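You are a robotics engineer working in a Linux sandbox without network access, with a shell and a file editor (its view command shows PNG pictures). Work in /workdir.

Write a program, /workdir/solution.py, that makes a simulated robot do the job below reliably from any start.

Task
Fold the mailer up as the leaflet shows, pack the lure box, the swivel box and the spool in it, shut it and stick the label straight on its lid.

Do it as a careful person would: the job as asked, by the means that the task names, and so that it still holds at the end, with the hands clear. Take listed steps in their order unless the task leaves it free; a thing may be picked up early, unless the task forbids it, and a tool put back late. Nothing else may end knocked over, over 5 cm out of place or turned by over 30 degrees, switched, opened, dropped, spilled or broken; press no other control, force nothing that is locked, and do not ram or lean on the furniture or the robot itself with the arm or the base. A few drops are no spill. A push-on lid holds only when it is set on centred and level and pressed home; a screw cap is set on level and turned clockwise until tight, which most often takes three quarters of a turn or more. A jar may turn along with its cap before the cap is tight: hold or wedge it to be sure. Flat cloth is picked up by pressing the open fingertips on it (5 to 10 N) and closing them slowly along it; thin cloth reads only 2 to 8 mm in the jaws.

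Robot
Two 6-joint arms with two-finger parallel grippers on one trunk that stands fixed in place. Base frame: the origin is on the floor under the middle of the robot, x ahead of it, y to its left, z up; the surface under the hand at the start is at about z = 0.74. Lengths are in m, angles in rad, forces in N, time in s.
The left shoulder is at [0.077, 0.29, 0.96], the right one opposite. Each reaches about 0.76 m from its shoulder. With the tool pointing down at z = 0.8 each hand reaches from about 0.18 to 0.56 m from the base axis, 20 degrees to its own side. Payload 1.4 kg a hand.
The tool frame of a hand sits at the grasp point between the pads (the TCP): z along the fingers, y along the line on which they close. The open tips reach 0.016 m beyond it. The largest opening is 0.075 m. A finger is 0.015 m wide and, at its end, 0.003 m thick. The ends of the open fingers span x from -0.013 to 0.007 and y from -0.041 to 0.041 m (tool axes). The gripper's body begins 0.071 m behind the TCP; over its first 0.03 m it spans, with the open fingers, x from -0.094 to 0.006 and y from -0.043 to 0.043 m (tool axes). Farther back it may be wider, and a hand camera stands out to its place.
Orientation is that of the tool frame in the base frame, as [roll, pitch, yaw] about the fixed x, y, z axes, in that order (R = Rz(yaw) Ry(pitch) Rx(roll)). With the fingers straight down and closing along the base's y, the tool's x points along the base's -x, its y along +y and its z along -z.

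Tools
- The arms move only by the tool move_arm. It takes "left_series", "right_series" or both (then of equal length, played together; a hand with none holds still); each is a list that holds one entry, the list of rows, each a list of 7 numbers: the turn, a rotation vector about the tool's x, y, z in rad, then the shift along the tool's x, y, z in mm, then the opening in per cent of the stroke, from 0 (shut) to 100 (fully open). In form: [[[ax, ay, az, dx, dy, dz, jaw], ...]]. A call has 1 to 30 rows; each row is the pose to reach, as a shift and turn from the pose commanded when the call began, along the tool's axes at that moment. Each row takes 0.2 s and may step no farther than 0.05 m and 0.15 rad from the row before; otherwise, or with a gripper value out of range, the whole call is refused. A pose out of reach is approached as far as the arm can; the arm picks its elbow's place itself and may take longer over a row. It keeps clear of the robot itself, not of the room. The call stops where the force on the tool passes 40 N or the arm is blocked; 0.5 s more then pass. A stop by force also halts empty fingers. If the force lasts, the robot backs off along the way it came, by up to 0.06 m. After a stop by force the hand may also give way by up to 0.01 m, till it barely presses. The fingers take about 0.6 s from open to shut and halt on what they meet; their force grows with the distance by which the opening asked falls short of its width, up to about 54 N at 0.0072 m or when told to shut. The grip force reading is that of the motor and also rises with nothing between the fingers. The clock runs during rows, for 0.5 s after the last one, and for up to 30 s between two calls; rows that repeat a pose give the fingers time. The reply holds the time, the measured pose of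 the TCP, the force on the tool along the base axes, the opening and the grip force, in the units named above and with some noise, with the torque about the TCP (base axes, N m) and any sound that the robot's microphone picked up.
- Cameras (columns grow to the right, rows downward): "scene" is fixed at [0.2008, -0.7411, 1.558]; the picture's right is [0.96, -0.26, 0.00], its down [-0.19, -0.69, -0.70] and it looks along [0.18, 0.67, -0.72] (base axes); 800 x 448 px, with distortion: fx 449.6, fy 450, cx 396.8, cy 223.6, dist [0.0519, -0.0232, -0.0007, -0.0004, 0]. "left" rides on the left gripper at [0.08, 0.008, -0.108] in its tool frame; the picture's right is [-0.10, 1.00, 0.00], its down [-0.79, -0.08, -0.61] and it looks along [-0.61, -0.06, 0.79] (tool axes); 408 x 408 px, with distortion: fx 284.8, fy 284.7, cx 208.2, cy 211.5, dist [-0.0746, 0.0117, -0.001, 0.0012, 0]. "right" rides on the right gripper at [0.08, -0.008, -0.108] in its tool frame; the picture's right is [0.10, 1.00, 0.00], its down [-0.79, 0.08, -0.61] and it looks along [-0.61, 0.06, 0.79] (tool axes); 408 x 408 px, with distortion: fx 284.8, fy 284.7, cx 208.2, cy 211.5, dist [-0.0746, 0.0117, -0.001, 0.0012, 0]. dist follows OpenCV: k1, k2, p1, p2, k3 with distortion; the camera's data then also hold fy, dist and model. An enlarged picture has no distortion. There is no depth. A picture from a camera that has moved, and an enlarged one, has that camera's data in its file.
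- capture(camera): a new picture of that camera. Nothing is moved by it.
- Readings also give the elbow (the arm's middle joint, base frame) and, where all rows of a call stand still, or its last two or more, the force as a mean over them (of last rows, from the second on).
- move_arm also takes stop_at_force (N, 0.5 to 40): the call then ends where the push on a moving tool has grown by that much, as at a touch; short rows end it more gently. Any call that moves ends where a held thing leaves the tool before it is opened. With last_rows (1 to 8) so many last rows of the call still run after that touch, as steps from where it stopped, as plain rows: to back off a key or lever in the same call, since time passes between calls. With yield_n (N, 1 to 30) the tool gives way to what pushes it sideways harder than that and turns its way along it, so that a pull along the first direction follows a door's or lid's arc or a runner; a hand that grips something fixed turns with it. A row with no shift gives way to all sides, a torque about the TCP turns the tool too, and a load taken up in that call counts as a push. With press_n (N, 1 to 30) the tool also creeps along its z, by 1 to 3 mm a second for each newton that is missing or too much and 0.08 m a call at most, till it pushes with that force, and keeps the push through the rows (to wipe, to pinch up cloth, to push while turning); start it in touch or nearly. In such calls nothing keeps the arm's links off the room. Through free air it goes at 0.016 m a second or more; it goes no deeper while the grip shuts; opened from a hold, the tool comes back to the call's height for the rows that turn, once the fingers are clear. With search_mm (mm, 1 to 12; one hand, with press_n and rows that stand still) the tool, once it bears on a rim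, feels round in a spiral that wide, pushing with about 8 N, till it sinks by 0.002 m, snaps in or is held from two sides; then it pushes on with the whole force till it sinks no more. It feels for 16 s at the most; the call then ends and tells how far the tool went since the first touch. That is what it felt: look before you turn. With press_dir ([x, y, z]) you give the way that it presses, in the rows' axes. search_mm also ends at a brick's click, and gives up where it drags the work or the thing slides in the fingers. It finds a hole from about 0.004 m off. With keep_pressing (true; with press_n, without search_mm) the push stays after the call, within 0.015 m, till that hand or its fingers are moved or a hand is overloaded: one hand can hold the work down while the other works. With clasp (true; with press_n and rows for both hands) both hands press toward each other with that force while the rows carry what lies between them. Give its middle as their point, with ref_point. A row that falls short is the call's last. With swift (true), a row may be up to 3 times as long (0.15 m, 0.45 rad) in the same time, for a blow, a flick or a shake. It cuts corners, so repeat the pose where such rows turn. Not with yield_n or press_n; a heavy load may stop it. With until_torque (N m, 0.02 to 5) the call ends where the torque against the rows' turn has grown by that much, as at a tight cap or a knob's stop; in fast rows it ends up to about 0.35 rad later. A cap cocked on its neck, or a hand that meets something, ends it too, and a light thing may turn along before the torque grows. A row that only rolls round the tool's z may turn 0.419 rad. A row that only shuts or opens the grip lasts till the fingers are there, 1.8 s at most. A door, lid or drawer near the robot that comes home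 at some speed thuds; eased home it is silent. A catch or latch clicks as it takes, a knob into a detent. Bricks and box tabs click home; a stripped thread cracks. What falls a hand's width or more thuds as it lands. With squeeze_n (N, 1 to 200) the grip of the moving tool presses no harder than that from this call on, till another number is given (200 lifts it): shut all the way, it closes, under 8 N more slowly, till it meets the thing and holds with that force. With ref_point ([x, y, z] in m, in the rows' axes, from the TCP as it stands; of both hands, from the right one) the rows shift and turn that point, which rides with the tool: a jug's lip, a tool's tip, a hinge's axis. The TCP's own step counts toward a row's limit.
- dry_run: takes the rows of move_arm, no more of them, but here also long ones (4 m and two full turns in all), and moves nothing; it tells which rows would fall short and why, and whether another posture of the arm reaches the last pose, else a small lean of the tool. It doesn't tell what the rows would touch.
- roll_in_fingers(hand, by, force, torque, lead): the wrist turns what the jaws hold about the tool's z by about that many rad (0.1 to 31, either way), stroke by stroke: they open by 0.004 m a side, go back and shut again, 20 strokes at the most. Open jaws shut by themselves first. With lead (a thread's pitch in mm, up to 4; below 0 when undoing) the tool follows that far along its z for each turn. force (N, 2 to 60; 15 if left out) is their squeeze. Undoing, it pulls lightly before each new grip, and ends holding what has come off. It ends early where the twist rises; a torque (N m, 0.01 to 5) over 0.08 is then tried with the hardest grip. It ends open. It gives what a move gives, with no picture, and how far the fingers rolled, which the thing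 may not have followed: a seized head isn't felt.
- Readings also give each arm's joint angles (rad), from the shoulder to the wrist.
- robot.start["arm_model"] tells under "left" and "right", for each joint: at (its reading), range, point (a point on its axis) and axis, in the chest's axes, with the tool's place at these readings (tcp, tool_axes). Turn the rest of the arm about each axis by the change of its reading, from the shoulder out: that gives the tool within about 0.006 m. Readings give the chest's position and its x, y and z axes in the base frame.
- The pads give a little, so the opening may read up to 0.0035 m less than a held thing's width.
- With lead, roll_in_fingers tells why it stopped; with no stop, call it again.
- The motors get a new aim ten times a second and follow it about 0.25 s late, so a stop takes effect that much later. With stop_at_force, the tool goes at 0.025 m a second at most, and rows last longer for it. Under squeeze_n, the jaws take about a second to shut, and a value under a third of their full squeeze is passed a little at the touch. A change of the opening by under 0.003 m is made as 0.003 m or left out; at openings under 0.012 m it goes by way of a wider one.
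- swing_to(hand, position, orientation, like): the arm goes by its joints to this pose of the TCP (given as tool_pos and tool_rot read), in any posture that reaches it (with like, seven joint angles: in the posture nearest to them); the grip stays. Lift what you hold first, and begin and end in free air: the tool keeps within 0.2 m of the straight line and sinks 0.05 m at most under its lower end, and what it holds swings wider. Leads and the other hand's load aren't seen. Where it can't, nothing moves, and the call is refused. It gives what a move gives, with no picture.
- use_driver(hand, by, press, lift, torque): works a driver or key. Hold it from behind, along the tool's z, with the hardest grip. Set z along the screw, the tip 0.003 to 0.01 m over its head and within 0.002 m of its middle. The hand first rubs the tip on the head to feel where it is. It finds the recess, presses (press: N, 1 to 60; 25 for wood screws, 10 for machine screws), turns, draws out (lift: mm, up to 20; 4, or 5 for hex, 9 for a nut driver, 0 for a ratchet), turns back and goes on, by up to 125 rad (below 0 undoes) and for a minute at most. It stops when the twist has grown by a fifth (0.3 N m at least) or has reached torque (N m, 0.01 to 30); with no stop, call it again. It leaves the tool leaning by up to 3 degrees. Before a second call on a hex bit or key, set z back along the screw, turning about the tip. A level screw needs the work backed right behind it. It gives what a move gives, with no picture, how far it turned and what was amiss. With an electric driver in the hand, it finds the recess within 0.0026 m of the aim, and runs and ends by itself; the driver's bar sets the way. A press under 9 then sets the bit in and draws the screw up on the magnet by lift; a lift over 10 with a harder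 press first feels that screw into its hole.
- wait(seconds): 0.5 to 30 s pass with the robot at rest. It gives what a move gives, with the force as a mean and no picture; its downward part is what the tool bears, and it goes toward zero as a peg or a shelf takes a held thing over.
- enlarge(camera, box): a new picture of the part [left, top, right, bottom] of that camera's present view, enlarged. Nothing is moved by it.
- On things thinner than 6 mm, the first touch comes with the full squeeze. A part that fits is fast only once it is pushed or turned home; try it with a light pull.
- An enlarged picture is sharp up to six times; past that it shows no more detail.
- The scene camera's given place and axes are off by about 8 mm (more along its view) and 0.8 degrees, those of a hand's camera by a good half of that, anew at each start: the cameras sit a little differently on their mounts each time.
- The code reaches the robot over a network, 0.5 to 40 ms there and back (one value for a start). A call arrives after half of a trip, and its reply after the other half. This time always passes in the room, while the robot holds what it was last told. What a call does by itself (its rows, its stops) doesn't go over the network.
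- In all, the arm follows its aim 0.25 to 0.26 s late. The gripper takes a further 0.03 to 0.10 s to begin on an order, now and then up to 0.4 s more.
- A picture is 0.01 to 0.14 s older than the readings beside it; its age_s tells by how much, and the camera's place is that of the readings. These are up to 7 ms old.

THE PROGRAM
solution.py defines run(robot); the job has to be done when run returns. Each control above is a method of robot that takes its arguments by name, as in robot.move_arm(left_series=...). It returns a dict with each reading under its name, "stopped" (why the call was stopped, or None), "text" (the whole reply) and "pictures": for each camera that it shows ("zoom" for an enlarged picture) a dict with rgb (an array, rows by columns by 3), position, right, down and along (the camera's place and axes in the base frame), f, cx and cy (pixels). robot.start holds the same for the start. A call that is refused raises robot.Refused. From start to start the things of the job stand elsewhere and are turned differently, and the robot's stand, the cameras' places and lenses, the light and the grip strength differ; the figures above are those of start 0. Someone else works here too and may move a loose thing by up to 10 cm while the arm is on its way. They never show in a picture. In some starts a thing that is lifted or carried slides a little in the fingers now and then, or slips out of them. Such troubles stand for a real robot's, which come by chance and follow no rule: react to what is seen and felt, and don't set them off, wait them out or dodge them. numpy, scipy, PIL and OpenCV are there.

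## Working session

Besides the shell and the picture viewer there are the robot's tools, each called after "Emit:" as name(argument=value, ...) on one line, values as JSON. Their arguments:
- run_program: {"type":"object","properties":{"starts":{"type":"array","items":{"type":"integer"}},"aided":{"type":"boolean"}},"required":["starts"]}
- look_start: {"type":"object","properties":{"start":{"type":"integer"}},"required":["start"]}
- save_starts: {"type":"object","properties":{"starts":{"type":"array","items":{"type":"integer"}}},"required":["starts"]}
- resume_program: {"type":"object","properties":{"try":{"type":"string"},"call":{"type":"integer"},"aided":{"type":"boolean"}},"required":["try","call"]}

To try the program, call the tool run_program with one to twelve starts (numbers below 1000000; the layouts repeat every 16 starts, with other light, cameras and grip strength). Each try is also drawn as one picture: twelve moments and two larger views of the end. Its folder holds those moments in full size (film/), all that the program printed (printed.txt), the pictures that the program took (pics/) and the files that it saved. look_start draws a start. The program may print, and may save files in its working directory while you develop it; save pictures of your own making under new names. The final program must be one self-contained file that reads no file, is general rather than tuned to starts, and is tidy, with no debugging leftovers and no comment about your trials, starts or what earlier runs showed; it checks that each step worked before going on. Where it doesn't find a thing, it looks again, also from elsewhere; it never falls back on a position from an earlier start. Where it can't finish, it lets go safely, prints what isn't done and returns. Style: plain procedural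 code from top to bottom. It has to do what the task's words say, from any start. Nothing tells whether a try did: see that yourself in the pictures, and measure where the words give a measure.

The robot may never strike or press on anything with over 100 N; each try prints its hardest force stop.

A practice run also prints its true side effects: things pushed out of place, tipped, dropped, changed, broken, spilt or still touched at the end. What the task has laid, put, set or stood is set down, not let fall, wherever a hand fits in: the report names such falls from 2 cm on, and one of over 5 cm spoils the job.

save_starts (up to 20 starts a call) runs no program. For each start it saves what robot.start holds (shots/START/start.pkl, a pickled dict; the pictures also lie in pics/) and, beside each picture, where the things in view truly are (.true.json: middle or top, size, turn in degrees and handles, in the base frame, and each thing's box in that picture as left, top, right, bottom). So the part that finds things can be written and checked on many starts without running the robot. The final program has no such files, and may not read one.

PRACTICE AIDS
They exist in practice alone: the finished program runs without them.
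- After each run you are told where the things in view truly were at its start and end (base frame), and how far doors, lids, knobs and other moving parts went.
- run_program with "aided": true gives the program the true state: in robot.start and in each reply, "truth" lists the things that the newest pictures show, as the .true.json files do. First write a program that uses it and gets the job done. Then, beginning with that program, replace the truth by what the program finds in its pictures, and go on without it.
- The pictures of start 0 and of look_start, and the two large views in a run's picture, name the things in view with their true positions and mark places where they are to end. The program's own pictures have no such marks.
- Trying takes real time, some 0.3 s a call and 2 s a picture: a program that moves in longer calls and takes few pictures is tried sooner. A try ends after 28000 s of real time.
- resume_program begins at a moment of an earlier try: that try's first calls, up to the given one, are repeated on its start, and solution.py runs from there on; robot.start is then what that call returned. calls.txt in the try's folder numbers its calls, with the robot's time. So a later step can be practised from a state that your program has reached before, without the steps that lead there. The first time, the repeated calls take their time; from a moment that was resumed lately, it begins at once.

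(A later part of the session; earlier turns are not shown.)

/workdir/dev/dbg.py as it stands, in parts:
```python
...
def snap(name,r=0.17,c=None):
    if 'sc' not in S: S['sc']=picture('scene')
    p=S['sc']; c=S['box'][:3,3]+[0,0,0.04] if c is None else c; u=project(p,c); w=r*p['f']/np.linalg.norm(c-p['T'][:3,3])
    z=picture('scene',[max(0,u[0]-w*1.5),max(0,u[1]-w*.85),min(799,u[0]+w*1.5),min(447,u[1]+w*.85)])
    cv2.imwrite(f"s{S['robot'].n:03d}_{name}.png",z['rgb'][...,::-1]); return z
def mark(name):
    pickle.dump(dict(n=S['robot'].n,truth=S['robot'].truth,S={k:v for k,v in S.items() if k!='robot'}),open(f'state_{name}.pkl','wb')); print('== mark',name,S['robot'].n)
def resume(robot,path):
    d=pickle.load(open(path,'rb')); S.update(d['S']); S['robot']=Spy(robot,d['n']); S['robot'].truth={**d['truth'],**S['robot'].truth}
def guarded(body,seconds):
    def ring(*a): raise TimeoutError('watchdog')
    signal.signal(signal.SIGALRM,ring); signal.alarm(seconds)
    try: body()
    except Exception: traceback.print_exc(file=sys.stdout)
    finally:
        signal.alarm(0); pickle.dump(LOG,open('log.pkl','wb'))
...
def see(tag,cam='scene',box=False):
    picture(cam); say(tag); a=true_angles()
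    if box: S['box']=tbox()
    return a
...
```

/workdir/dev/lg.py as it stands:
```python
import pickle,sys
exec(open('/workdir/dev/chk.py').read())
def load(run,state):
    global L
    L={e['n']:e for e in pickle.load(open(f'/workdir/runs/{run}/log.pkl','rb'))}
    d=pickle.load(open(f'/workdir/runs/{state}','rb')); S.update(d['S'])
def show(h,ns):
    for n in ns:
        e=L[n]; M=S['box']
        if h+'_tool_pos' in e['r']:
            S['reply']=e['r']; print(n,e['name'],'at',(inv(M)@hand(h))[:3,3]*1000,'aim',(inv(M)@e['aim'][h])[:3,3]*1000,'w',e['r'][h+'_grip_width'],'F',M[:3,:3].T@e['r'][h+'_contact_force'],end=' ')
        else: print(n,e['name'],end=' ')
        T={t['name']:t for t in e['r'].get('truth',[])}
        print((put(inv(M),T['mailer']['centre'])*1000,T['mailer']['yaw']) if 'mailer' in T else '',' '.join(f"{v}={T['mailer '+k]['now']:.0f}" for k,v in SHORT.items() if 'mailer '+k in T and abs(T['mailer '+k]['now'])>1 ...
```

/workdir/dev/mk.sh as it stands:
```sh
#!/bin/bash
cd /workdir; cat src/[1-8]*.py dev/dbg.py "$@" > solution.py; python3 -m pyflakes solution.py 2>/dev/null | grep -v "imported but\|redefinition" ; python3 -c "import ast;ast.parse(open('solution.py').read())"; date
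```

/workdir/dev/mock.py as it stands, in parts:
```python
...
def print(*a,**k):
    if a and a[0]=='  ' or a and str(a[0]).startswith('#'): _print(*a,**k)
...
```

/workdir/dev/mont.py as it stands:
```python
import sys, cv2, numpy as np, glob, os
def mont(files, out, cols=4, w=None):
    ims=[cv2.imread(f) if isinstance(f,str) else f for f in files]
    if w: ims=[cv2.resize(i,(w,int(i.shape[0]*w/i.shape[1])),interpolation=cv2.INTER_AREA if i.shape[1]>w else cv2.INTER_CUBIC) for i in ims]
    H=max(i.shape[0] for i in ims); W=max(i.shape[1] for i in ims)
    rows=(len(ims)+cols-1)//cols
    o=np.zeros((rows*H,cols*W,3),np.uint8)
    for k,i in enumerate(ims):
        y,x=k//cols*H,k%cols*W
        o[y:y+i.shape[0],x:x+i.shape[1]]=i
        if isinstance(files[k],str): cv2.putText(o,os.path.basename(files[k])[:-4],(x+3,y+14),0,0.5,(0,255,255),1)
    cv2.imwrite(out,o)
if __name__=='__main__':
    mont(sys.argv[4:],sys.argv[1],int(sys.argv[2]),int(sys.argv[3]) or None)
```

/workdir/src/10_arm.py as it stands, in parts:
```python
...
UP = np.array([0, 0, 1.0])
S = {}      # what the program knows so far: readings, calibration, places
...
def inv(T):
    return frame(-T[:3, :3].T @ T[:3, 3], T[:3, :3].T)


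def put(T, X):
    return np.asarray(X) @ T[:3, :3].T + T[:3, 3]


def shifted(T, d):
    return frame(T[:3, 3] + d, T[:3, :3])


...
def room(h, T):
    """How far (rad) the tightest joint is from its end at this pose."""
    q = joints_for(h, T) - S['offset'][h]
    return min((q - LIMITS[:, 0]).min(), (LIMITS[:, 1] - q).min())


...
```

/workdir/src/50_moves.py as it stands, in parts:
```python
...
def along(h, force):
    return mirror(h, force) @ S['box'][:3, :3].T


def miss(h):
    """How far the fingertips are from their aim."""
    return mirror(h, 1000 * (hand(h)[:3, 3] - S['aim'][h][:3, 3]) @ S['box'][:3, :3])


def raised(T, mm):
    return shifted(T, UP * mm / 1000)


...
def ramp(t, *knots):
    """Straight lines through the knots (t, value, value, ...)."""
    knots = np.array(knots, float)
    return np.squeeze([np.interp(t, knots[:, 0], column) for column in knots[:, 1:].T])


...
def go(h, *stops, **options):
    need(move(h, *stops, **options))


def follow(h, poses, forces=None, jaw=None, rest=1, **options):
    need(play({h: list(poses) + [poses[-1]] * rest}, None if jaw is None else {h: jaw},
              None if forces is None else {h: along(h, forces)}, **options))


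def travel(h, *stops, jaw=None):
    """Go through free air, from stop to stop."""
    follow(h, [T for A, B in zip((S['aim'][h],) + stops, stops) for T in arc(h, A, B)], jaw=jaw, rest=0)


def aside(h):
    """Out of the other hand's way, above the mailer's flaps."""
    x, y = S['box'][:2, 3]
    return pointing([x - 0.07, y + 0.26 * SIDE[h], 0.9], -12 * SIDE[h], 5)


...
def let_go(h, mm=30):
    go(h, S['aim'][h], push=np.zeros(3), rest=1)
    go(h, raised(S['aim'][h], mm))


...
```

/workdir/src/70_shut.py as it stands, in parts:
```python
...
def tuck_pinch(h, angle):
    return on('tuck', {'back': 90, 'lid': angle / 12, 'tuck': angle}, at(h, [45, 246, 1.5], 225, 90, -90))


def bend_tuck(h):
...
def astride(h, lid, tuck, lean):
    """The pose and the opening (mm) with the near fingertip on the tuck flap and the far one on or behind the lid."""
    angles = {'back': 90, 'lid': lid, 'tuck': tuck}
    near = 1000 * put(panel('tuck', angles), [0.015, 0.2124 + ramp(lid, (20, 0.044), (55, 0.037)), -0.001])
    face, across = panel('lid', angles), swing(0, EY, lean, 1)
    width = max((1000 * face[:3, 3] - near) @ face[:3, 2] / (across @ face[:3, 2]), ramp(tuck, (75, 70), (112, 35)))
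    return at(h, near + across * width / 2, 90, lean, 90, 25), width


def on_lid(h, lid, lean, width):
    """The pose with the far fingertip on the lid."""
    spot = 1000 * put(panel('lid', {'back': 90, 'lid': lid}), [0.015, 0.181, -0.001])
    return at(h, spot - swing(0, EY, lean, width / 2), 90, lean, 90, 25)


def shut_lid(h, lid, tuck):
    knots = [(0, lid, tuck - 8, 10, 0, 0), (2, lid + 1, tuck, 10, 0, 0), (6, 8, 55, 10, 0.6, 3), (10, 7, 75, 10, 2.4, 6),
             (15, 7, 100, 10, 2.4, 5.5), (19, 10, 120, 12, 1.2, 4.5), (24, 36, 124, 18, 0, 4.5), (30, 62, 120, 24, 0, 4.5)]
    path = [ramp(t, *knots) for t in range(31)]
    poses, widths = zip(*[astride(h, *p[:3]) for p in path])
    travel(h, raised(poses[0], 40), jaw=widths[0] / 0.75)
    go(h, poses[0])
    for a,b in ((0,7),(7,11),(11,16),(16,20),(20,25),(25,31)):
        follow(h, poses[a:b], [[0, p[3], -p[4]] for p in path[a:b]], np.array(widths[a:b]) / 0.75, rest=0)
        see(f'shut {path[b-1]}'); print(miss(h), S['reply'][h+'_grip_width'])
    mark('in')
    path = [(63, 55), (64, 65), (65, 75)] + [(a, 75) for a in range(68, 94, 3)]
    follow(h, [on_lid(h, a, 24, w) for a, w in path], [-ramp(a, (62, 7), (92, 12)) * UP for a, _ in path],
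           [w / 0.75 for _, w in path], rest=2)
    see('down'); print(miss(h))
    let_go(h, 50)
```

Emit:
resume_program(try="061_start0", call=238, aided=true)

```text
start 0: the program ran to its end; ended at 525 s after 45 calls; force stops 0; side effects: tackle mailer flap is still touched; picture: runs/063_start0/film.png
truly, at the start (base frame, m): mailer middle [0.403, -0.021, 0.741], turned -100.0 degrees; lure box middle [0.64, 0.154, 0.748], turned 14.0 degrees; mailer inside top [0.407, -0.022, 0.743], turned -100.0 degrees; swivel box middle [0.357, 0.381, 0.748], turned -87.0 degrees; spool middle [0.608, 0.283, 0.748], turned -90.0 degrees; label middle [0.443, -0.424, 0.815], turned -69.0 degrees; mailer left front ear middle [0.34, 0.102, 0.741], turned to -0.0 degrees (shut 90.0, open 0.0); mailer right front ear middle [0.303, -0.116, 0.741], turned to -0.0 degrees (shut 90.0, open 0.0); mailer front wall middle [0.32, -0.007, 0.741], turned to -0.0 degrees (shut 90.0, open 0.0); mailer left outer wall middle [0.425, 0.107, 0.741], turned to -0.0 degrees (shut 90.0, open 0.0); mailer left wall top middle [0.432, 0.147, 0.741], turned to 0.0 degrees (shut 90.0, open 0.0); mailer left inner wall middle [0.438, 0.185, 0.741], turned to 0.0 degrees (shut 90.0, open 0.0); mailer right outer wall middle [0.381, -0.149, 0.741], turned to -0.0 degrees (shut 90.0, open 0.0); mailer right wall top middle [0.374, -0.188, 0.741], turned to 0.0 degrees (shut 90.0, open 0.0); mailer right inner wall middle [0.368, -0.227, 0.741], turned to 0.0 degrees (shut 90.0, open 0.0); mailer left back ear middle [0.503, 0.074, 0.741], turned to 0.0 degrees (shut 90.0, open 0.0)
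truly, at the end (base frame, m): mailer middle [0.437, 0.007, 0.748], turned -87.0 degrees; lure box middle [0.454, 0.0, 0.773], turned -84.0 degrees; mailer inside top [0.441, 0.007, 0.749], turned -87.0 degrees; swivel box middle [0.439, 0.039, 0.757], turned -177.0 degrees; spool middle [0.445, -0.021, 0.757], turned -86.0 degrees; label middle [0.443, -0.424, 0.815], turned -69.0 degrees; mailer tuck flap middle [0.445, 0.007, 0.907], turned to 74.1 degrees (shut 90.0, open 0.0); mailer right lid wing middle [0.464, -0.075, 0.853], turned to 89.0 degrees (shut 90.0, open 0.0); mailer lid middle [0.486, 0.009, 0.859], turned to 18.1 degrees (shut 90.0, open 0.0); mailer right wall top middle [0.452, -0.083, 0.821], turned to 81.6 degrees (shut 90.0, open 0.0); mailer right inner wall middle [0.447, -0.079, 0.786], turned to 97.8 degrees (shut 90.0, open 0.0); mailer right front ear middle [0.42, -0.084, 0.786], turned to 89.4 degrees (shut 90.0, open 0.0); mailer right outer wall middle [0.447, -0.087, 0.784], turned to 89.7 degrees (shut 90.0, open 0.0); mailer front wall middle [0.395, 0.005, 0.79], turned to 90.1 degrees (shut 90.0, open 0.0); mailer right back ear middle [0.472, -0.082, 0.779], turned to 89.4 degrees (shut 90.0, open 0.0); mailer left lid wing middle [0.456, 0.09, 0.853], turned to 88.4 degrees (shut 90.0, open 0.0)
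truly, parts that move: mailer left front ear turns from 90 (shut) to 0 (open) degrees: -0 at the start, -0 to 89.4 on the way, 89.4 at the end; mailer right front ear turns from 90 (shut) to 0 (open) degrees: -0 at the start, -0 to 89.4 on the way, 89.4 at the end; mailer front wall turns from 90 (shut) to 0 (open) degrees: -0 at the start, -0 to 90.1 on the way, 90.1 at the end; mailer left outer wall turns from 90 (shut) to 0 (open) degrees: -0 at the start, -0 to 89.7 on the way, 89.7 at the end; mailer left wall top turns from 90 (shut) to 0 (open) degrees: 0 at the start, 0 to 83 on the way, 82 at the end; mailer left inner wall turns from 90 (shut) to 0 (open) degrees: 0 at the start, 0 to 97.4 on the way, 97.4 at the end; mailer right outer wall turns from 90 (shut) to 0 (open) degrees: -0 at the start, -0 to 89.7 on the way, 89.7 at the end; mailer right wall top turns from 90 (shut) to 0 (open) degrees: 0 at the start, 0 to 82.5 on the way, 81.6 at the end
[245] held: M(441,7,741,y-89,t0) B=90 Lid=3 Tuck~=-1 rW~=11
[250] wing: M(441,7,742,y-89,t0) B~=90 Lid=3 Tuck=-2 rW=166
[ 4.2  0.1 -1.2] 0.0162
[253] wingR: M(441,7,741,y-89,t0) B=90 Lid=3 Tuck~=-2 rW~=89
[257] free: M(441,7,741,y-89,t0) B~=90 Lid~=3 Tuck~=-1 rW=89
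[264] handed: M(438,7,741,y-89,t0) B=90 Lid=3 Tuck~=-1 rW=89
[269] wing: M(438,7,741,y-89,t0) B~=90 Lid=3 Tuck=-1 lW=164 rW~=89
[ 3.6 -2.1 -2.9] 0.0158
[272] wingL: M(438,7,741,y-89,t0) B=90 Lid=3 Tuck~=-1 lW~=88 rW=89
[276] free: M(438,7,741,y-89,t0) B~=90 Lid~=3 Tuck~=-1 lW=88 rW=89
== mark W2 276
[281] pinched: M(438,7,742,y-89,t1) B=90 Lid=3 Tuck=-3 lW=88 rW=89
[-0.5  1.9  0.3] 0.0021
  ! 282 None ['right hand out of reach, approached as far as the arm can: row 18 (row 18: joint 4 at its end (1 is at the shoulder); short by 0.006 m and 0.122 rad)']
Traceback (most recent call last):
  File "solution.py", line 943, in guarded
    try: body()
         ~~~~^^
  File "solution.py", line 993, in body
    bend_tuck('right'); travel('right',aside('right')); a=see('bent',box=True); mark('T')
    ~~~~~~~~~^^^^^^^^^
  File "solution.py", line 864, in bend_tuck
    follow(h, [tuck_pinch(h, t) for t in np.arange(0, 87, 5)], [[0, 0, -3], [0, 0, -6]])
    ~~~~~~^^^^^^^^^^^^^^^^^^^^^^^^^^^^^^^^^^^^^^^^^^^^^^^^^^^^^^^^^^^^^^^^^^^^^^^^^^^^^^
  File "solution.py", line 592, in follow
    need(play({h: list(poses) + [poses[-1]] * rest}, None if jaw is None else {h: jaw},
    ~~~~^^^^^^^^^^^^^^^^^^^^^^^^^^^^^^^^^^^^^^^^^^^^^^^^^^^^^^^^^^^^^^^^^^^^^^^^^^^^^^^
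  File "solution.py", line 584, in need
    raise Failed(what)
<run_path>.Failed: a move was cut short
```

```bash
cd /workdir && python3 - <<'E'
import re
s=open('src/70_shut.py').read()
s=s.replace("""    follow(h, [tuck_pinch(h, t) for t in np.arange(0, 87, 5)], [[0, 0, -3], [0, 0, -6]])
    see('tuck', h); print(miss(h))
    follow(h, [tuck_pinch(h, t) for t in np.arange(80, 40, -7)], [0, 0, -2])""",
"""    top = max(t for t in range(60, 84, 2) if t == 60 or room(h, tuck_pinch(h, t)) > 0.06)
    follow(h, [tuck_pinch(h, t) for t in np.linspace(0, top, 17)], np.linspace([0, 0, -3], [0, 0, -6], 17))
    see('tuck', h); print(top, miss(h))
    follow(h, [tuck_pinch(h, t) for t in np.linspace(top, 42, 6)], [0, 0, -2])""")
open('src/70_shut.py','w').write(s)
E
cat > dev/e34.py <<'E'
def run(robot):
    def body():
        resume(robot,'/workdir/runs/063_start0/state_W2.pkl')
        print([round(np.degrees(room('right',tuck_pinch('right',t)))) for t in range(60,90,2)])
        bend_tuck('right'); travel('right',aside('right')); a=see('bent',box=True); mark('T')
        shut_lid('right',a['lid'],a['tuck']); travel('right',aside('right')); see('done'); mark('S'); snap('shut',0.12)
    guarded(body,600)
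E
dev/mk.sh dev/e34.py
```

```text
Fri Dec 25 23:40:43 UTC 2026
```

Emit:
resume_program(try="063_start0", call=276, aided=true)

```text
start 0: the program ran to its end; ended at 559 s after 32 calls; force stops 0; side effects: none; picture: runs/064_start0/film.png
truly, at the start (base frame, m): mailer middle [0.403, -0.021, 0.741], turned -100.0 degrees; lure box middle [0.64, 0.154, 0.748], turned 14.0 degrees; mailer inside top [0.407, -0.022, 0.743], turned -100.0 degrees; swivel box middle [0.357, 0.381, 0.748], turned -87.0 degrees; spool middle [0.608, 0.283, 0.748], turned -90.0 degrees; label middle [0.443, -0.424, 0.815], turned -69.0 degrees; mailer left front ear middle [0.34, 0.102, 0.741], turned to -0.0 degrees (shut 90.0, open 0.0); mailer right front ear middle [0.303, -0.116, 0.741], turned to -0.0 degrees (shut 90.0, open 0.0); mailer front wall middle [0.32, -0.007, 0.741], turned to -0.0 degrees (shut 90.0, open 0.0); mailer left outer wall middle [0.425, 0.107, 0.741], turned to -0.0 degrees (shut 90.0, open 0.0); mailer left wall top middle [0.432, 0.147, 0.741], turned to 0.0 degrees (shut 90.0, open 0.0); mailer left inner wall middle [0.438, 0.185, 0.741], turned to 0.0 degrees (shut 90.0, open 0.0); mailer right outer wall middle [0.381, -0.149, 0.741], turned to -0.0 degrees (shut 90.0, open 0.0); mailer right wall top middle [0.374, -0.188, 0.741], turned to 0.0 degrees (shut 90.0, open 0.0); mailer right inner wall middle [0.368, -0.227, 0.741], turned to 0.0 degrees (shut 90.0, open 0.0); mailer left back ear middle [0.503, 0.074, 0.741], turned to 0.0 degrees (shut 90.0, open 0.0)
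truly, at the end (base frame, m): mailer middle [0.438, 0.01, 0.741], turned -89.0 degrees; lure box middle [0.416, 0.002, 0.768], turned -87.0 degrees; mailer inside top [0.442, 0.01, 0.743], turned -89.0 degrees; swivel box middle [0.438, 0.042, 0.751], turned -179.0 degrees; spool middle [0.419, -0.019, 0.751], turned -87.0 degrees; label middle [0.443, -0.424, 0.815], turned -69.0 degrees; mailer right wall top middle [0.439, -0.08, 0.815], turned to 81.3 degrees (shut 90.0, open 0.0); mailer left wall top middle [0.437, 0.1, 0.815], turned to 81.6 degrees (shut 90.0, open 0.0); mailer left lid wing middle [0.432, 0.093, 0.816], turned to 88.7 degrees (shut 90.0, open 0.0); mailer right lid wing middle [0.434, -0.072, 0.816], turned to 88.9 degrees (shut 90.0, open 0.0); mailer right front ear middle [0.412, -0.08, 0.777], turned to 89.5 degrees (shut 90.0, open 0.0); mailer left front ear middle [0.41, 0.1, 0.777], turned to 89.4 degrees (shut 90.0, open 0.0); mailer right outer wall middle [0.439, -0.083, 0.778], turned to 89.7 degrees (shut 90.0, open 0.0); mailer left outer wall middle [0.437, 0.104, 0.778], turned to 89.7 degrees (shut 90.0, open 0.0); mailer right inner wall middle [0.439, -0.076, 0.78], turned to 98.1 degrees (shut 90.0, open 0.0); mailer left inner wall middle [0.437, 0.097, 0.78], turned to 97.8 degrees (shut 90.0, open 0.0)
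truly, parts that move: mailer left front ear turns from 90 (shut) to 0 (open) degrees: -0 at the start, -0 to 89.4 on the way, 89.4 at the end; mailer right front ear turns from 90 (shut) to 0 (open) degrees: -0 at the start, -0 to 89.5 on the way, 89.5 at the end; mailer front wall turns from 90 (shut) to 0 (open) degrees: -0 at the start, -0 to 90.1 on the way, 88.5 at the end; mailer left outer wall turns from 90 (shut) to 0 (open) degrees: -0 at the start, -0 to 89.7 on the way, 89.7 at the end; mailer left wall top turns from 90 (shut) to 0 (open) degrees: 0 at the start, 0 to 83 on the way, 81.6 at the end; mailer left inner wall turns from 90 (shut) to 0 (open) degrees: 0 at the start, 0 to 97.8 on the way, 97.8 at the end; mailer right outer wall turns from 90 (shut) to 0 (open) degrees: -0 at the start, -0 to 89.7 on the way, 89.7 at the end; mailer right wall top turns from 90 (shut) to 0 (open) degrees: 0 at the start, 0 to 82.5 on the way, 81.3 at the end
[28, 27, 26, 22, 17, 12, 8, 3, -2, -6, -10, -15, -19, -22, -26]
[280] pinched: M(438,7,742,y-89,t1) B=90 Lid=3 Tuck=-2 lW=88 rW=89
[-0.7  1.7  1.5] 0.0021
[282] tuck: M(437,6,745,y-87,t5) B=90 Lid=15 Tuck=68 lW=88 rW=89
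72 [ 0.1 -2.3 -2.4]
[287] bent: M(438,7,741,y-87,t0) B~=90 Lid~=6 Tuck~=33 lW=88 rW=89
== mark T 287
[291] shut [ 8.  55.  10.   0.6  3. ]: M(438,7,741,y-88,t0) B=91 Lid=15 Tuck=44 lW=88 rW=89
[ 2.1  1.7 -3.4] 0.0701
[293] shut [ 7.  75.  10.   2.4  6. ]: M(438,7,741,y-88,t0) B=91 Lid=16 Tuck=65 lW=88 rW=89
[ 5.2  1.2 -4.4] 0.0701
[295] shut [  7.  100.   10.    2.4   5.5]: M(438,7,741,y-87,t0) B=91 Lid=16 Tuck=97 lW=88 rW=89
[ 3.1  0.8 -2.1] 0.0466
[297] shut [ 10.  120.   12.    1.2   4.5]: M(438,7,741,y-87,t0) B=91 Lid=21 Tuck=116 lW=88 rW=89
[ 2.  -2.8  0.9] 0.0406
[299] shut [ 36.  124.   18.    0.    4.5]: M(438,7,741,y-88,t0) B=91 Lid=31 Tuck=122 lW=88 rW=89
[1.2 1.5 6.9] 0.0384
[301] shut [ 62.  120.   24.    0.    4.5]: M(442,8,741,y-87,t0) B=91 Lid=69 Tuck=108 lW=89 rW=89
[ 0.1 -3.4 -2.8] 0.0432
== mark in 301
[303] down: M(437,7,756,y-87,t17) B=91 Lid=57 Tuck=109 lW=89 rW=89
[-0.9  8.8 22.8]
[307] done: M(438,10,741,y-89,t0) B~=91 Lid~=56 Tuck~=110 lW=89 rW=89
== mark S 307
```

```bash
cd /workdir && ls runs/064_start0 runs/064_start0/film runs/064_start0/pics | head -60; cat > /tmp/a.py <<'E'
exec(open('/workdir/dev/lg.py').read())
load('064_start0','064_start0/state_T.pkl')
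show('right',range(288,308))
for n in (299,301,303,307):
    S['reply']=L[n]['r']; T={t['name']:t for t in L[n]['r']['truth']}
    for k in ('mailer tuck flap','mailer lid','mailer front wall','lure box'):
        if k in T: print(n,k,put(inv(S['box']),T[k]['centre'])*1000,T[k].get('now'),T[k].get('tilt'))
E
python3 /tmp/a.py
```

```text
runs/064_start0:
calls.txt
film
film.png
log.pkl
pics
printed.txt
s308_shut.png
solution.py
state_S.pkl
state_T.pkl
state_in.pkl

runs/064_start0/film:
00_437s.png
01_462s.png
02_514s.png
03_514s.png
04_534s.png
05_541s.png
06_544s.png
07_546s.png
08_547s.png
09_550s.png
10_559s.png
11_559s.png

runs/064_start0/pics:
337_scene.json
337_scene.png
341_right.json
341_right.png
343_right.json
343_right.png
348_scene.json
348_scene.png
352_scene.json
352_scene.png
354_scene.json
354_scene.png
356_scene.json
356_scene.png
358_scene.json
358_scene.png
360_scene.json
360_scene.png
362_scene.json
362_scene.png
364_scene.json
364_scene.png
368_scene.json
368_scene.png
369_zoom.json
369_zoom.png
288 move_arm at [ 10.8  52.2 252.2] aim [ 15.   52.5 251.1] w 0.0701 F [ 3.8 -6.5 -3.7] (array([-3.4,  1.7,  1. ]), -87.0) B=90 Lid=6 Tuck=33 lfe=89 lO=90 lT=82 lI=97 lW=88 rT=82 rW=89
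289 move_arm at [ 13.1  47.  212.9] aim [ 15.   52.5 211.1] w 0.0701 F [-2.5  5.8  2. ] (array([-3.4,  1.7,  1. ]), -87.0) B=90 Lid=7 Tuck=35 lT=82 lW=88 rbe=89 rO=90 rT=82 rI=98 rW=89
290 move_arm at [ 15.6  32.  191.1] aim [ 15.   31.1 193.8] w 0.0701 F [-2.8  6.2  4.2] (array([-3.4,  1.7,  1. ]), -88.0) B=91 Lid=15 Tuck=44 lT=82 lW=88 rbe=89 rO=90 rT=82 rI=98 rW=89
291 capture (array([-3.4,  1.7,  1. ]), -88.0) B=91 Lid=15 Tuck=44 lT=82 lW=88 rbe=89 rO=90 rT=82 rI=98 rW=89
292 move_arm at [ 18.6  27.9 176.8] aim [ 15.   27.5 180.4] w 0.0701 F [-0.5 -1.2  6.1] (array([-3.4,  1.7,  1. ]), -88.0) F=90 B=91 Lid=16 Tuck=65 lT=82 lW=88 rbe=89 rT=82 rI=98 rW=89
293 capture (array([-3.4,  1.7,  1. ]), -88.0) F=90 B=91 Lid=16 Tuck=65 lT=82 lW=88 rbe=89 rT=82 rI=98 rW=89
294 move_arm at [ 16.6  16.3 157.9] aim [ 15.   16.3 159.3] w 0.0466 F [-1.8  3.5  5.2] (array([-3.4,  1.7,  1. ]), -87.0) F=90 B=91 Lid=16 Tuck=97 lT=82 lW=88 rO=90 rT=82 rI=98 rW=89
295 capture (array([-3.4,  1.7,  1. ]), -87.0) F=90 B=91 Lid=16 Tuck=97 lT=82 lW=88 rO=90 rT=82 rI=98 rW=89
296 move_arm at [ 15.5  12.6 144.6] aim [ 15.   16.2 142.9] w 0.0406 F [-1.3  3.6  5.9] (array([-3.4,  1.7,  1. ]), -87.0) F=90 B=91 Lid=21 Tuck=116 lT=82 lW=88 rO=90 rT=82 rI=98 rW=89
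297 capture (array([-3.4,  1.7,  1. ]), -87.0) F=90 B=91 Lid=21 Tuck=116 lT=82 lW=88 rO=90 rT=82 rI=98 rW=89
298 move_arm at [ 14.8  -3.9 125. ] aim [ 15.   -4.5 117.3] w 0.0384 F [-1.2  3.1  5.6] (array([-3.4,  1.7,  1. ]), -88.0) F=90 B=91 Lid=31 Tuck=122 lW=88 rbe=89 rO=90 rT=81 rI=98 rW=89
299 capture (array([-3.4,  1.7,  1. ]), -88.0) F=90 B=91 Lid=31 Tuck=122 lW=88 rbe=89 rO=90 rT=81 rI=98 rW=89
300 move_arm at [ 13.8 -19.   87.6] aim [ 15.  -14.7  89.6] w 0.0432 F [-0.3 -1.7  6.4] (array([-4.2,  5.7,  1. ]), -87.0) F=90 B=91 Lid=69 Tuck=108 lW=89 rbe=89 rO=90 rT=81 rI=98 rW=89
301 capture (array([-4.2,  5.7,  1. ]), -87.0) F=90 B=91 Lid=69 Tuck=108 lW=89 rbe=89 rO=90 rT=81 rI=98 rW=89
302 move_arm at [ 12.9 -39.5  83.2] aim [ 15.  -47.3  59.6] w 0.075 F [ 6.  -5.  30.1] (array([-3.5,  0.7, 16. ]), -87.0) F=88 B=91 Lid=57 Tuck=109 lW=89 rbe=89 rO=90 rT=81 rI=98 rW=89
303 capture (array([-3.5,  0.7, 16. ]), -87.0) F=88 B=91 Lid=57 Tuck=109 lW=89 rbe=89 rO=90 rT=81 rI=98 rW=89
304 move_arm at [  9.1 -33.   92.8] aim [ 15.  -47.3  59.6] w 0.0749 F [ 1.7 -2.2  3.6] (array([-7.4,  2.9, 16. ]), -88.0) F=88 B=91 Lid=57 Tuck=109 lW=89 rbe=89 rO=90 rT=81 rI=98 rW=89
305 move_arm at [ 14.2 -40.9 115.4] aim [ 15.  -47.3 109.6] w 0.075 F [ 0.3  0.9 -1.8] (array([-6.4,  1.8,  1. ]), -89.0) F=88 B=91 Lid=56 Tuck=110 lW=89 rbe=89 rO=90 rT=81 rI=98 rW=89
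306 move_arm at [256.2 -83.8 158.7] aim [256.  -83.5 160. ] w 0.075 F [-0.6  0.4 -1.6] (array([-6.4,  1.8,  1. ]), -89.0) lfe=89 lO=90 lT=82 lI=98 lW=89 rO=90 rT=81 rI=98 rW=89
307 capture (array([-6.4,  1.8,  1. ]), -89.0) lfe=89 lO=90 lT=82 lI=98 lW=89 rO=90 rT=81 rI=98 rW=89
299 mailer tuck flap [ -3.3 -15.3 122. ] 121.6 None
299 mailer lid [ -3.3  23.7 113. ] 31.0 None
299 mailer front wall [ -3.9 -45.4  38. ] 90.1 None
299 lure box [ 4.3 14.3 28. ] None 0
301 mailer tuck flap [ -4.4 -35.3  72. ] 107.6 None
301 mailer lid [-4.   8.7 90. ] 69.2 None
301 mailer front wall [ -4.7 -41.3  38. ] 90.1 None
301 lure box [ 3.5 18.3 28. ] None 0
303 mailer tuck flap [ -3.8 -63.4  90. ] 109.3 None
303 mailer lid [ -3.6 -21.3 111. ] 56.6 None
303 mailer front wall [ -4.5 -56.3  35. ] 88.2 None
303 lure box [  4.2 -24.8  36. ] None 17
307 lure box [  0.4 -20.6  28. ] None 0
```

```bash
cd /workdir && python3 - <<'E'
s=open('src/70_shut.py').read()
i=s.index('def shut_lid')
s=s[:i]+'''def tuck_in(h, lid, tuck):
    """Curl the tuck flap under the lid and lower both until the flap hooks behind the front wall."""
    knots = [(0, lid, tuck - 8, 10, 0, 0), (2, lid + 1, tuck, 10, 0, 0), (6, 8, 55, 10, 0.6, 3), (10, 7, 75, 10, 2.4, 6),
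             (15, 7, 100, 10, 2.4, 5.5), (19, 10, 120, 12, 1.2, 4.5), (24, 36, 124, 18, 0, 4.5), (29, 58, 121, 24, 0, 4)]
    path = [ramp(t, *knots) for t in range(30)]
    poses, widths = zip(*[astride(h, *p[:3]) for p in path])
    travel(h, raised(poses[0], 40), jaw=widths[0] / 0.75)
    go(h, poses[0])
    follow(h, poses, [[0, p[3], -p[4]] for p in path], np.array(widths) / 0.75, rest=0)
    see('in'); print(miss(h), S['reply'][h+'_grip_width'])
    steps = np.array([4, 9, 16, 24, 30])
    follow(h, [shifted(poses[-1], along(h, [0, -0.55 * d, 0.35 * d]) / 1000) for d in steps], [0, 0, 0],
           np.minimum(100, (widths[-1] + steps) / 0.75))
    see('hooked'); print(miss(h), S['reply'][h+'_grip_width'])


def press_lid(h):
    angles = np.arange(53, 94, 4)
    follow(h, [on_lid(h, a, 24, 75) for a in angles], [-ramp(a, (53, 2), (62, 7), (92, 12)) * UP for a in angles], 100, rest=2)
    see('down'); print(miss(h))
    let_go(h, 50)
'''
s=s.replace("(55, 0.037))","(55, 0.036))")
open('src/70_shut.py','w').write(s)
E
cat > dev/e34.py <<'E'
def run(robot):
    def body():
        resume(robot,'/workdir/runs/064_start0/state_T.pkl')
        tuck_in('right',6,33); press_lid('right'); travel('right',aside('right')); see('done',box=True); mark('S'); snap('shut',0.12)
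    guarded(body,600)
E
dev/mk.sh dev/e34.py
```

```text
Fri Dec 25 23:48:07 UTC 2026
```

Emit:
resume_program(try="064_start0", call=287, aided=true)

```text
start 0: the program ran to its end; ended at 557 s after 13 calls; force stops 0; side effects: none; picture: runs/065_start0/film.png
truly, at the start (base frame, m): mailer middle [0.403, -0.021, 0.741], turned -100.0 degrees; lure box middle [0.64, 0.154, 0.748], turned 14.0 degrees; mailer inside top [0.407, -0.022, 0.743], turned -100.0 degrees; swivel box middle [0.357, 0.381, 0.748], turned -87.0 degrees; spool middle [0.608, 0.283, 0.748], turned -90.0 degrees; label middle [0.443, -0.424, 0.815], turned -69.0 degrees; mailer left front ear middle [0.34, 0.102, 0.741], turned to -0.0 degrees (shut 90.0, open 0.0); mailer right front ear middle [0.303, -0.116, 0.741], turned to -0.0 degrees (shut 90.0, open 0.0); mailer front wall middle [0.32, -0.007, 0.741], turned to -0.0 degrees (shut 90.0, open 0.0); mailer left outer wall middle [0.425, 0.107, 0.741], turned to -0.0 degrees (shut 90.0, open 0.0); mailer left wall top middle [0.432, 0.147, 0.741], turned to 0.0 degrees (shut 90.0, open 0.0); mailer left inner wall middle [0.438, 0.185, 0.741], turned to 0.0 degrees (shut 90.0, open 0.0); mailer right outer wall middle [0.381, -0.149, 0.741], turned to -0.0 degrees (shut 90.0, open 0.0); mailer right wall top middle [0.374, -0.188, 0.741], turned to 0.0 degrees (shut 90.0, open 0.0); mailer right inner wall middle [0.368, -0.227, 0.741], turned to 0.0 degrees (shut 90.0, open 0.0); mailer left back ear middle [0.503, 0.074, 0.741], turned to 0.0 degrees (shut 90.0, open 0.0)
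truly, at the end (base frame, m): mailer middle [0.439, 0.003, 0.741], turned -90.0 degrees; lure box middle [0.452, -0.004, 0.768], turned -86.0 degrees; mailer inside top [0.443, 0.003, 0.743], turned -90.0 degrees; swivel box middle [0.441, 0.036, 0.751], turned -179.0 degrees; spool middle [0.445, -0.025, 0.751], turned -89.0 degrees; label middle [0.443, -0.424, 0.815], turned -69.0 degrees; mailer right wall top middle [0.439, -0.087, 0.815], turned to 81.3 degrees (shut 90.0, open 0.0); mailer left wall top middle [0.439, 0.093, 0.815], turned to 81.6 degrees (shut 90.0, open 0.0); mailer right front ear middle [0.412, -0.087, 0.777], turned to 89.4 degrees (shut 90.0, open 0.0); mailer right outer wall middle [0.439, -0.09, 0.778], turned to 89.7 degrees (shut 90.0, open 0.0); mailer right inner wall middle [0.439, -0.083, 0.78], turned to 98.1 degrees (shut 90.0, open 0.0); mailer left front ear middle [0.412, 0.093, 0.777], turned to 89.4 degrees (shut 90.0, open 0.0); mailer left outer wall middle [0.439, 0.097, 0.778], turned to 89.7 degrees (shut 90.0, open 0.0); mailer right back ear middle [0.465, -0.087, 0.776], turned to 89.4 degrees (shut 90.0, open 0.0); label feeder middle [0.49, -0.406, 0.777], turned -69.0 degrees; mailer left inner wall middle [0.439, 0.09, 0.78], turned to 97.7 degrees (shut 90.0, open 0.0)
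truly, parts that move: mailer left front ear turns from 90 (shut) to 0 (open) degrees: -0 at the start, -0 to 89.4 on the way, 89.4 at the end; mailer right front ear turns from 90 (shut) to 0 (open) degrees: -0 at the start, -0 to 89.4 on the way, 89.4 at the end; mailer front wall turns from 90 (shut) to 0 (open) degrees: -0 at the start, -0 to 90.1 on the way, 89.3 at the end; mailer left outer wall turns from 90 (shut) to 0 (open) degrees: -0 at the start, -0 to 89.7 on the way, 89.7 at the end; mailer left wall top turns from 90 (shut) to 0 (open) degrees: 0 at the start, 0 to 82 on the way, 81.6 at the end; mailer left inner wall turns from 90 (shut) to 0 (open) degrees: 0 at the start, 0 to 97.7 on the way, 97.7 at the end; mailer right outer wall turns from 90 (shut) to 0 (open) degrees: -0 at the start, -0 to 89.7 on the way, 89.7 at the end; mailer right wall top turns from 90 (shut) to 0 (open) degrees: 0 at the start, 0 to 81.6 on the way, 81.3 at the end
[291] in: M(439,7,741,y-87,t0) B=91 Lid=59 Tuck=111 lW=89 rW=89
[-0.4 -4.6  3.4] 0.0397
[293] hooked: M(438,7,741,y-88,t0) B=91 Lid=54 Tuck=110 lW=89 rW=89
[-2.5  4.1  2.4] 0.0709
[295] down: M(439,2,741,y-90,t0) B=91 Lid=92 Tuck=88 lW=89 rW=89
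[ 4.7 -0.1 -0.6]
[299] done: M(439,3,741,y-90,t0) B~=91 Lid~=92 Tuck~=88 lW=89 rW=89
== mark S 299
```

```bash
cd /workdir && python3 dev/mont.py v/m.png 4 480 $(for k in 0 1 2 3 4 5 6 7 8 9 10 11 12 13 14 15; do echo shots/$k/pics/000_scene.png; done)
```

```text
(no output)
```

View /workdir/v/m.png

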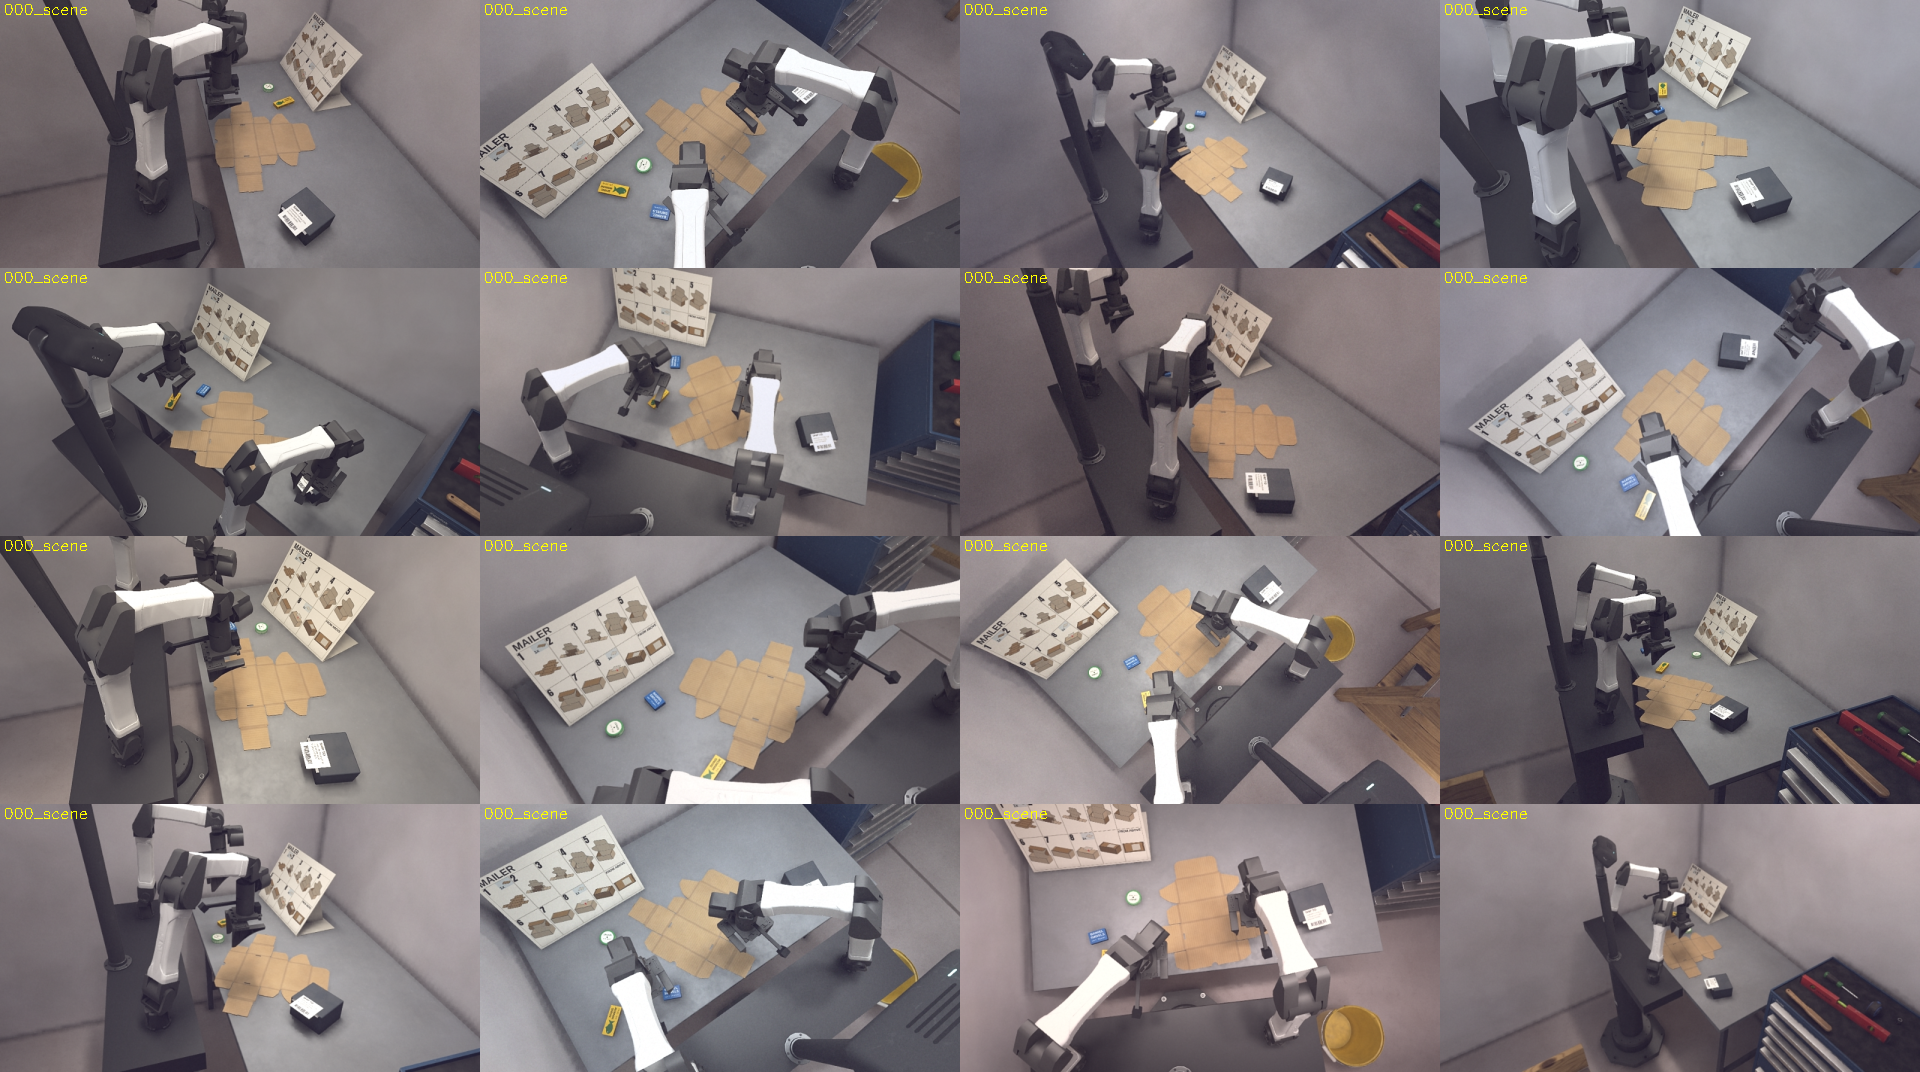

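View /workdir/runs/065_start0/s300_shut.png

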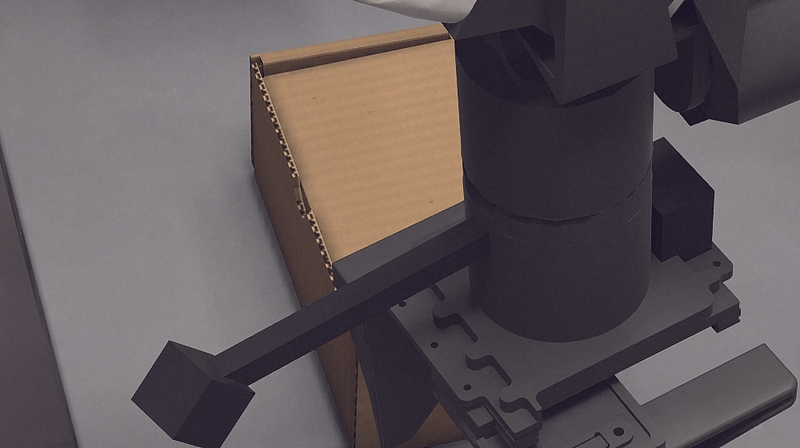

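```bash
cd /workdir && python3 dev/mont.py v/m.png 8 240 $(for k in 0 1 2 3 4 5 6 7 8 9 10 11 12 13 14 15; do echo shots/$k/pics/000_left.png shots/$k/pics/000_right.png; done); python3 - <<'E'
import json,pickle,numpy as np
for k in range(16):
    st=pickle.load(open(f'/workdir/shots/{k}/start.pkl','rb'))
    T={}
    for c in ('scene','left','right'):
        for t in json.load(open(f'/workdir/shots/{k}/pics/000_{c}.true.json'))['things']: T[t['name']]=t
    f=lambda n:(f"({T[n]['centre'][0]:.2f},{T[n]['centre'][1]:.2f},{T[n]['yaw']:.0f})" if n in T else '-')
    print(k,'L',np.round(st['left_tool_pos'],2),'R',np.round(st['right_tool_pos'],2),*[f(n) for n in ('mailer','lure box','swivel box','spool','label feeder')],[n for n in T if not n.startswith('mailer') and n not in('lure box','swivel box','spool','label','label feeder')])
E
```

```text
0 L [0.31 0.14 0.99] R [ 0.26 -0.08  0.99] (0.40,-0.02,-100) (0.64,0.15,14) (0.36,0.38,-87) (0.61,0.28,-90) - []
1 L [0.26 0.08 0.98] R [ 0.33 -0.21  0.99] (0.48,-0.11,-173) (0.57,0.21,32) (0.40,0.15,34) (0.56,0.09,-62) - []
2 L [0.37 0.28 0.95] R [ 0.26 -0.06  0.96] (0.47,-0.02,-80) (0.47,0.39,-25) (0.70,0.34,-46) (0.58,0.27,166) - []
3 L [0.35 0.19 0.95] R [ 0.31 -0.12  0.95] (0.52,-0.04,140) (0.63,0.27,-120) (0.54,0.17,-83) (0.43,0.29,16) - []
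4 L [0.32 0.23 0.95] R [ 0.29 -0.42  1.  ] (0.40,-0.02,-53) (0.40,0.32,23) (0.53,0.27,-169) (0.56,0.47,-144) (0.47,-0.37,-108) []
5 L [0.32 0.09 0.96] R [ 0.34 -0.26  1.  ] (0.43,-0.17,-49) (0.41,0.13,-22) (0.60,0.12,15) (0.53,0.29,44) - []
6 L [0.24 0.49 1.  ] R [ 0.26 -0.07  1.02] (0.45,-0.03,-126) (0.42,0.30,179) (0.42,0.41,74) (0.46,0.22,60) - []
7 L [0.31 0.13 1.01] R [ 0.27 -0.45  0.99] (0.54,-0.04,93) (0.34,0.26,108) (0.43,0.25,-110) (0.62,0.32,53) (0.48,-0.41,-57) []
8 L [0.3  0.14 0.96] R [ 0.3  -0.14  0.95] (0.43,-0.07,-96) (0.39,0.35,65) (0.44,0.24,-84) (0.57,0.20,86) - []
9 L [0.23 0.5  1.  ] R [ 0.27 -0.06  0.95] (0.45,0.02,-62) (0.38,0.31,-74) (0.68,0.30,-179) (0.68,0.45,168) - []
10 L [0.25 0.1  1.01] R [ 0.34 -0.2   0.95] (0.45,-0.13,-91) (0.39,0.20,-32) (0.56,0.13,-105) (0.64,0.27,64) - []
11 L [0.34 0.2  0.96] R [ 0.3  -0.15  1.  ] (0.46,-0.08,133) (0.46,0.15,-136) (0.45,0.37,174) (0.69,0.20,169) - []
12 L [0.32 0.23 1.  ] R [ 0.32 -0.08  0.96] (0.42,-0.01,-121) (0.41,0.34,18) (0.52,0.37,-161) (0.34,0.22,131) - []
13 L [0.3  0.26 0.95] R [ 0.27 -0.05  0.95] (0.46,0.06,-154) (0.36,0.43,-47) (0.33,0.22,-114) (0.62,0.30,-128) - []
14 L [0.27 0.05 0.96] R [ 0.36 -0.25  0.96] (0.41,-0.14,-86) (0.37,0.18,83) (0.44,0.24,-79) (0.56,0.11,86) - []
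15 L [0.36 0.16 0.96] R [ 0.32 -0.1   0.96] (0.38,-0.06,-99) (0.56,0.32,125) (0.45,0.32,16) (0.54,0.10,102) - []
```

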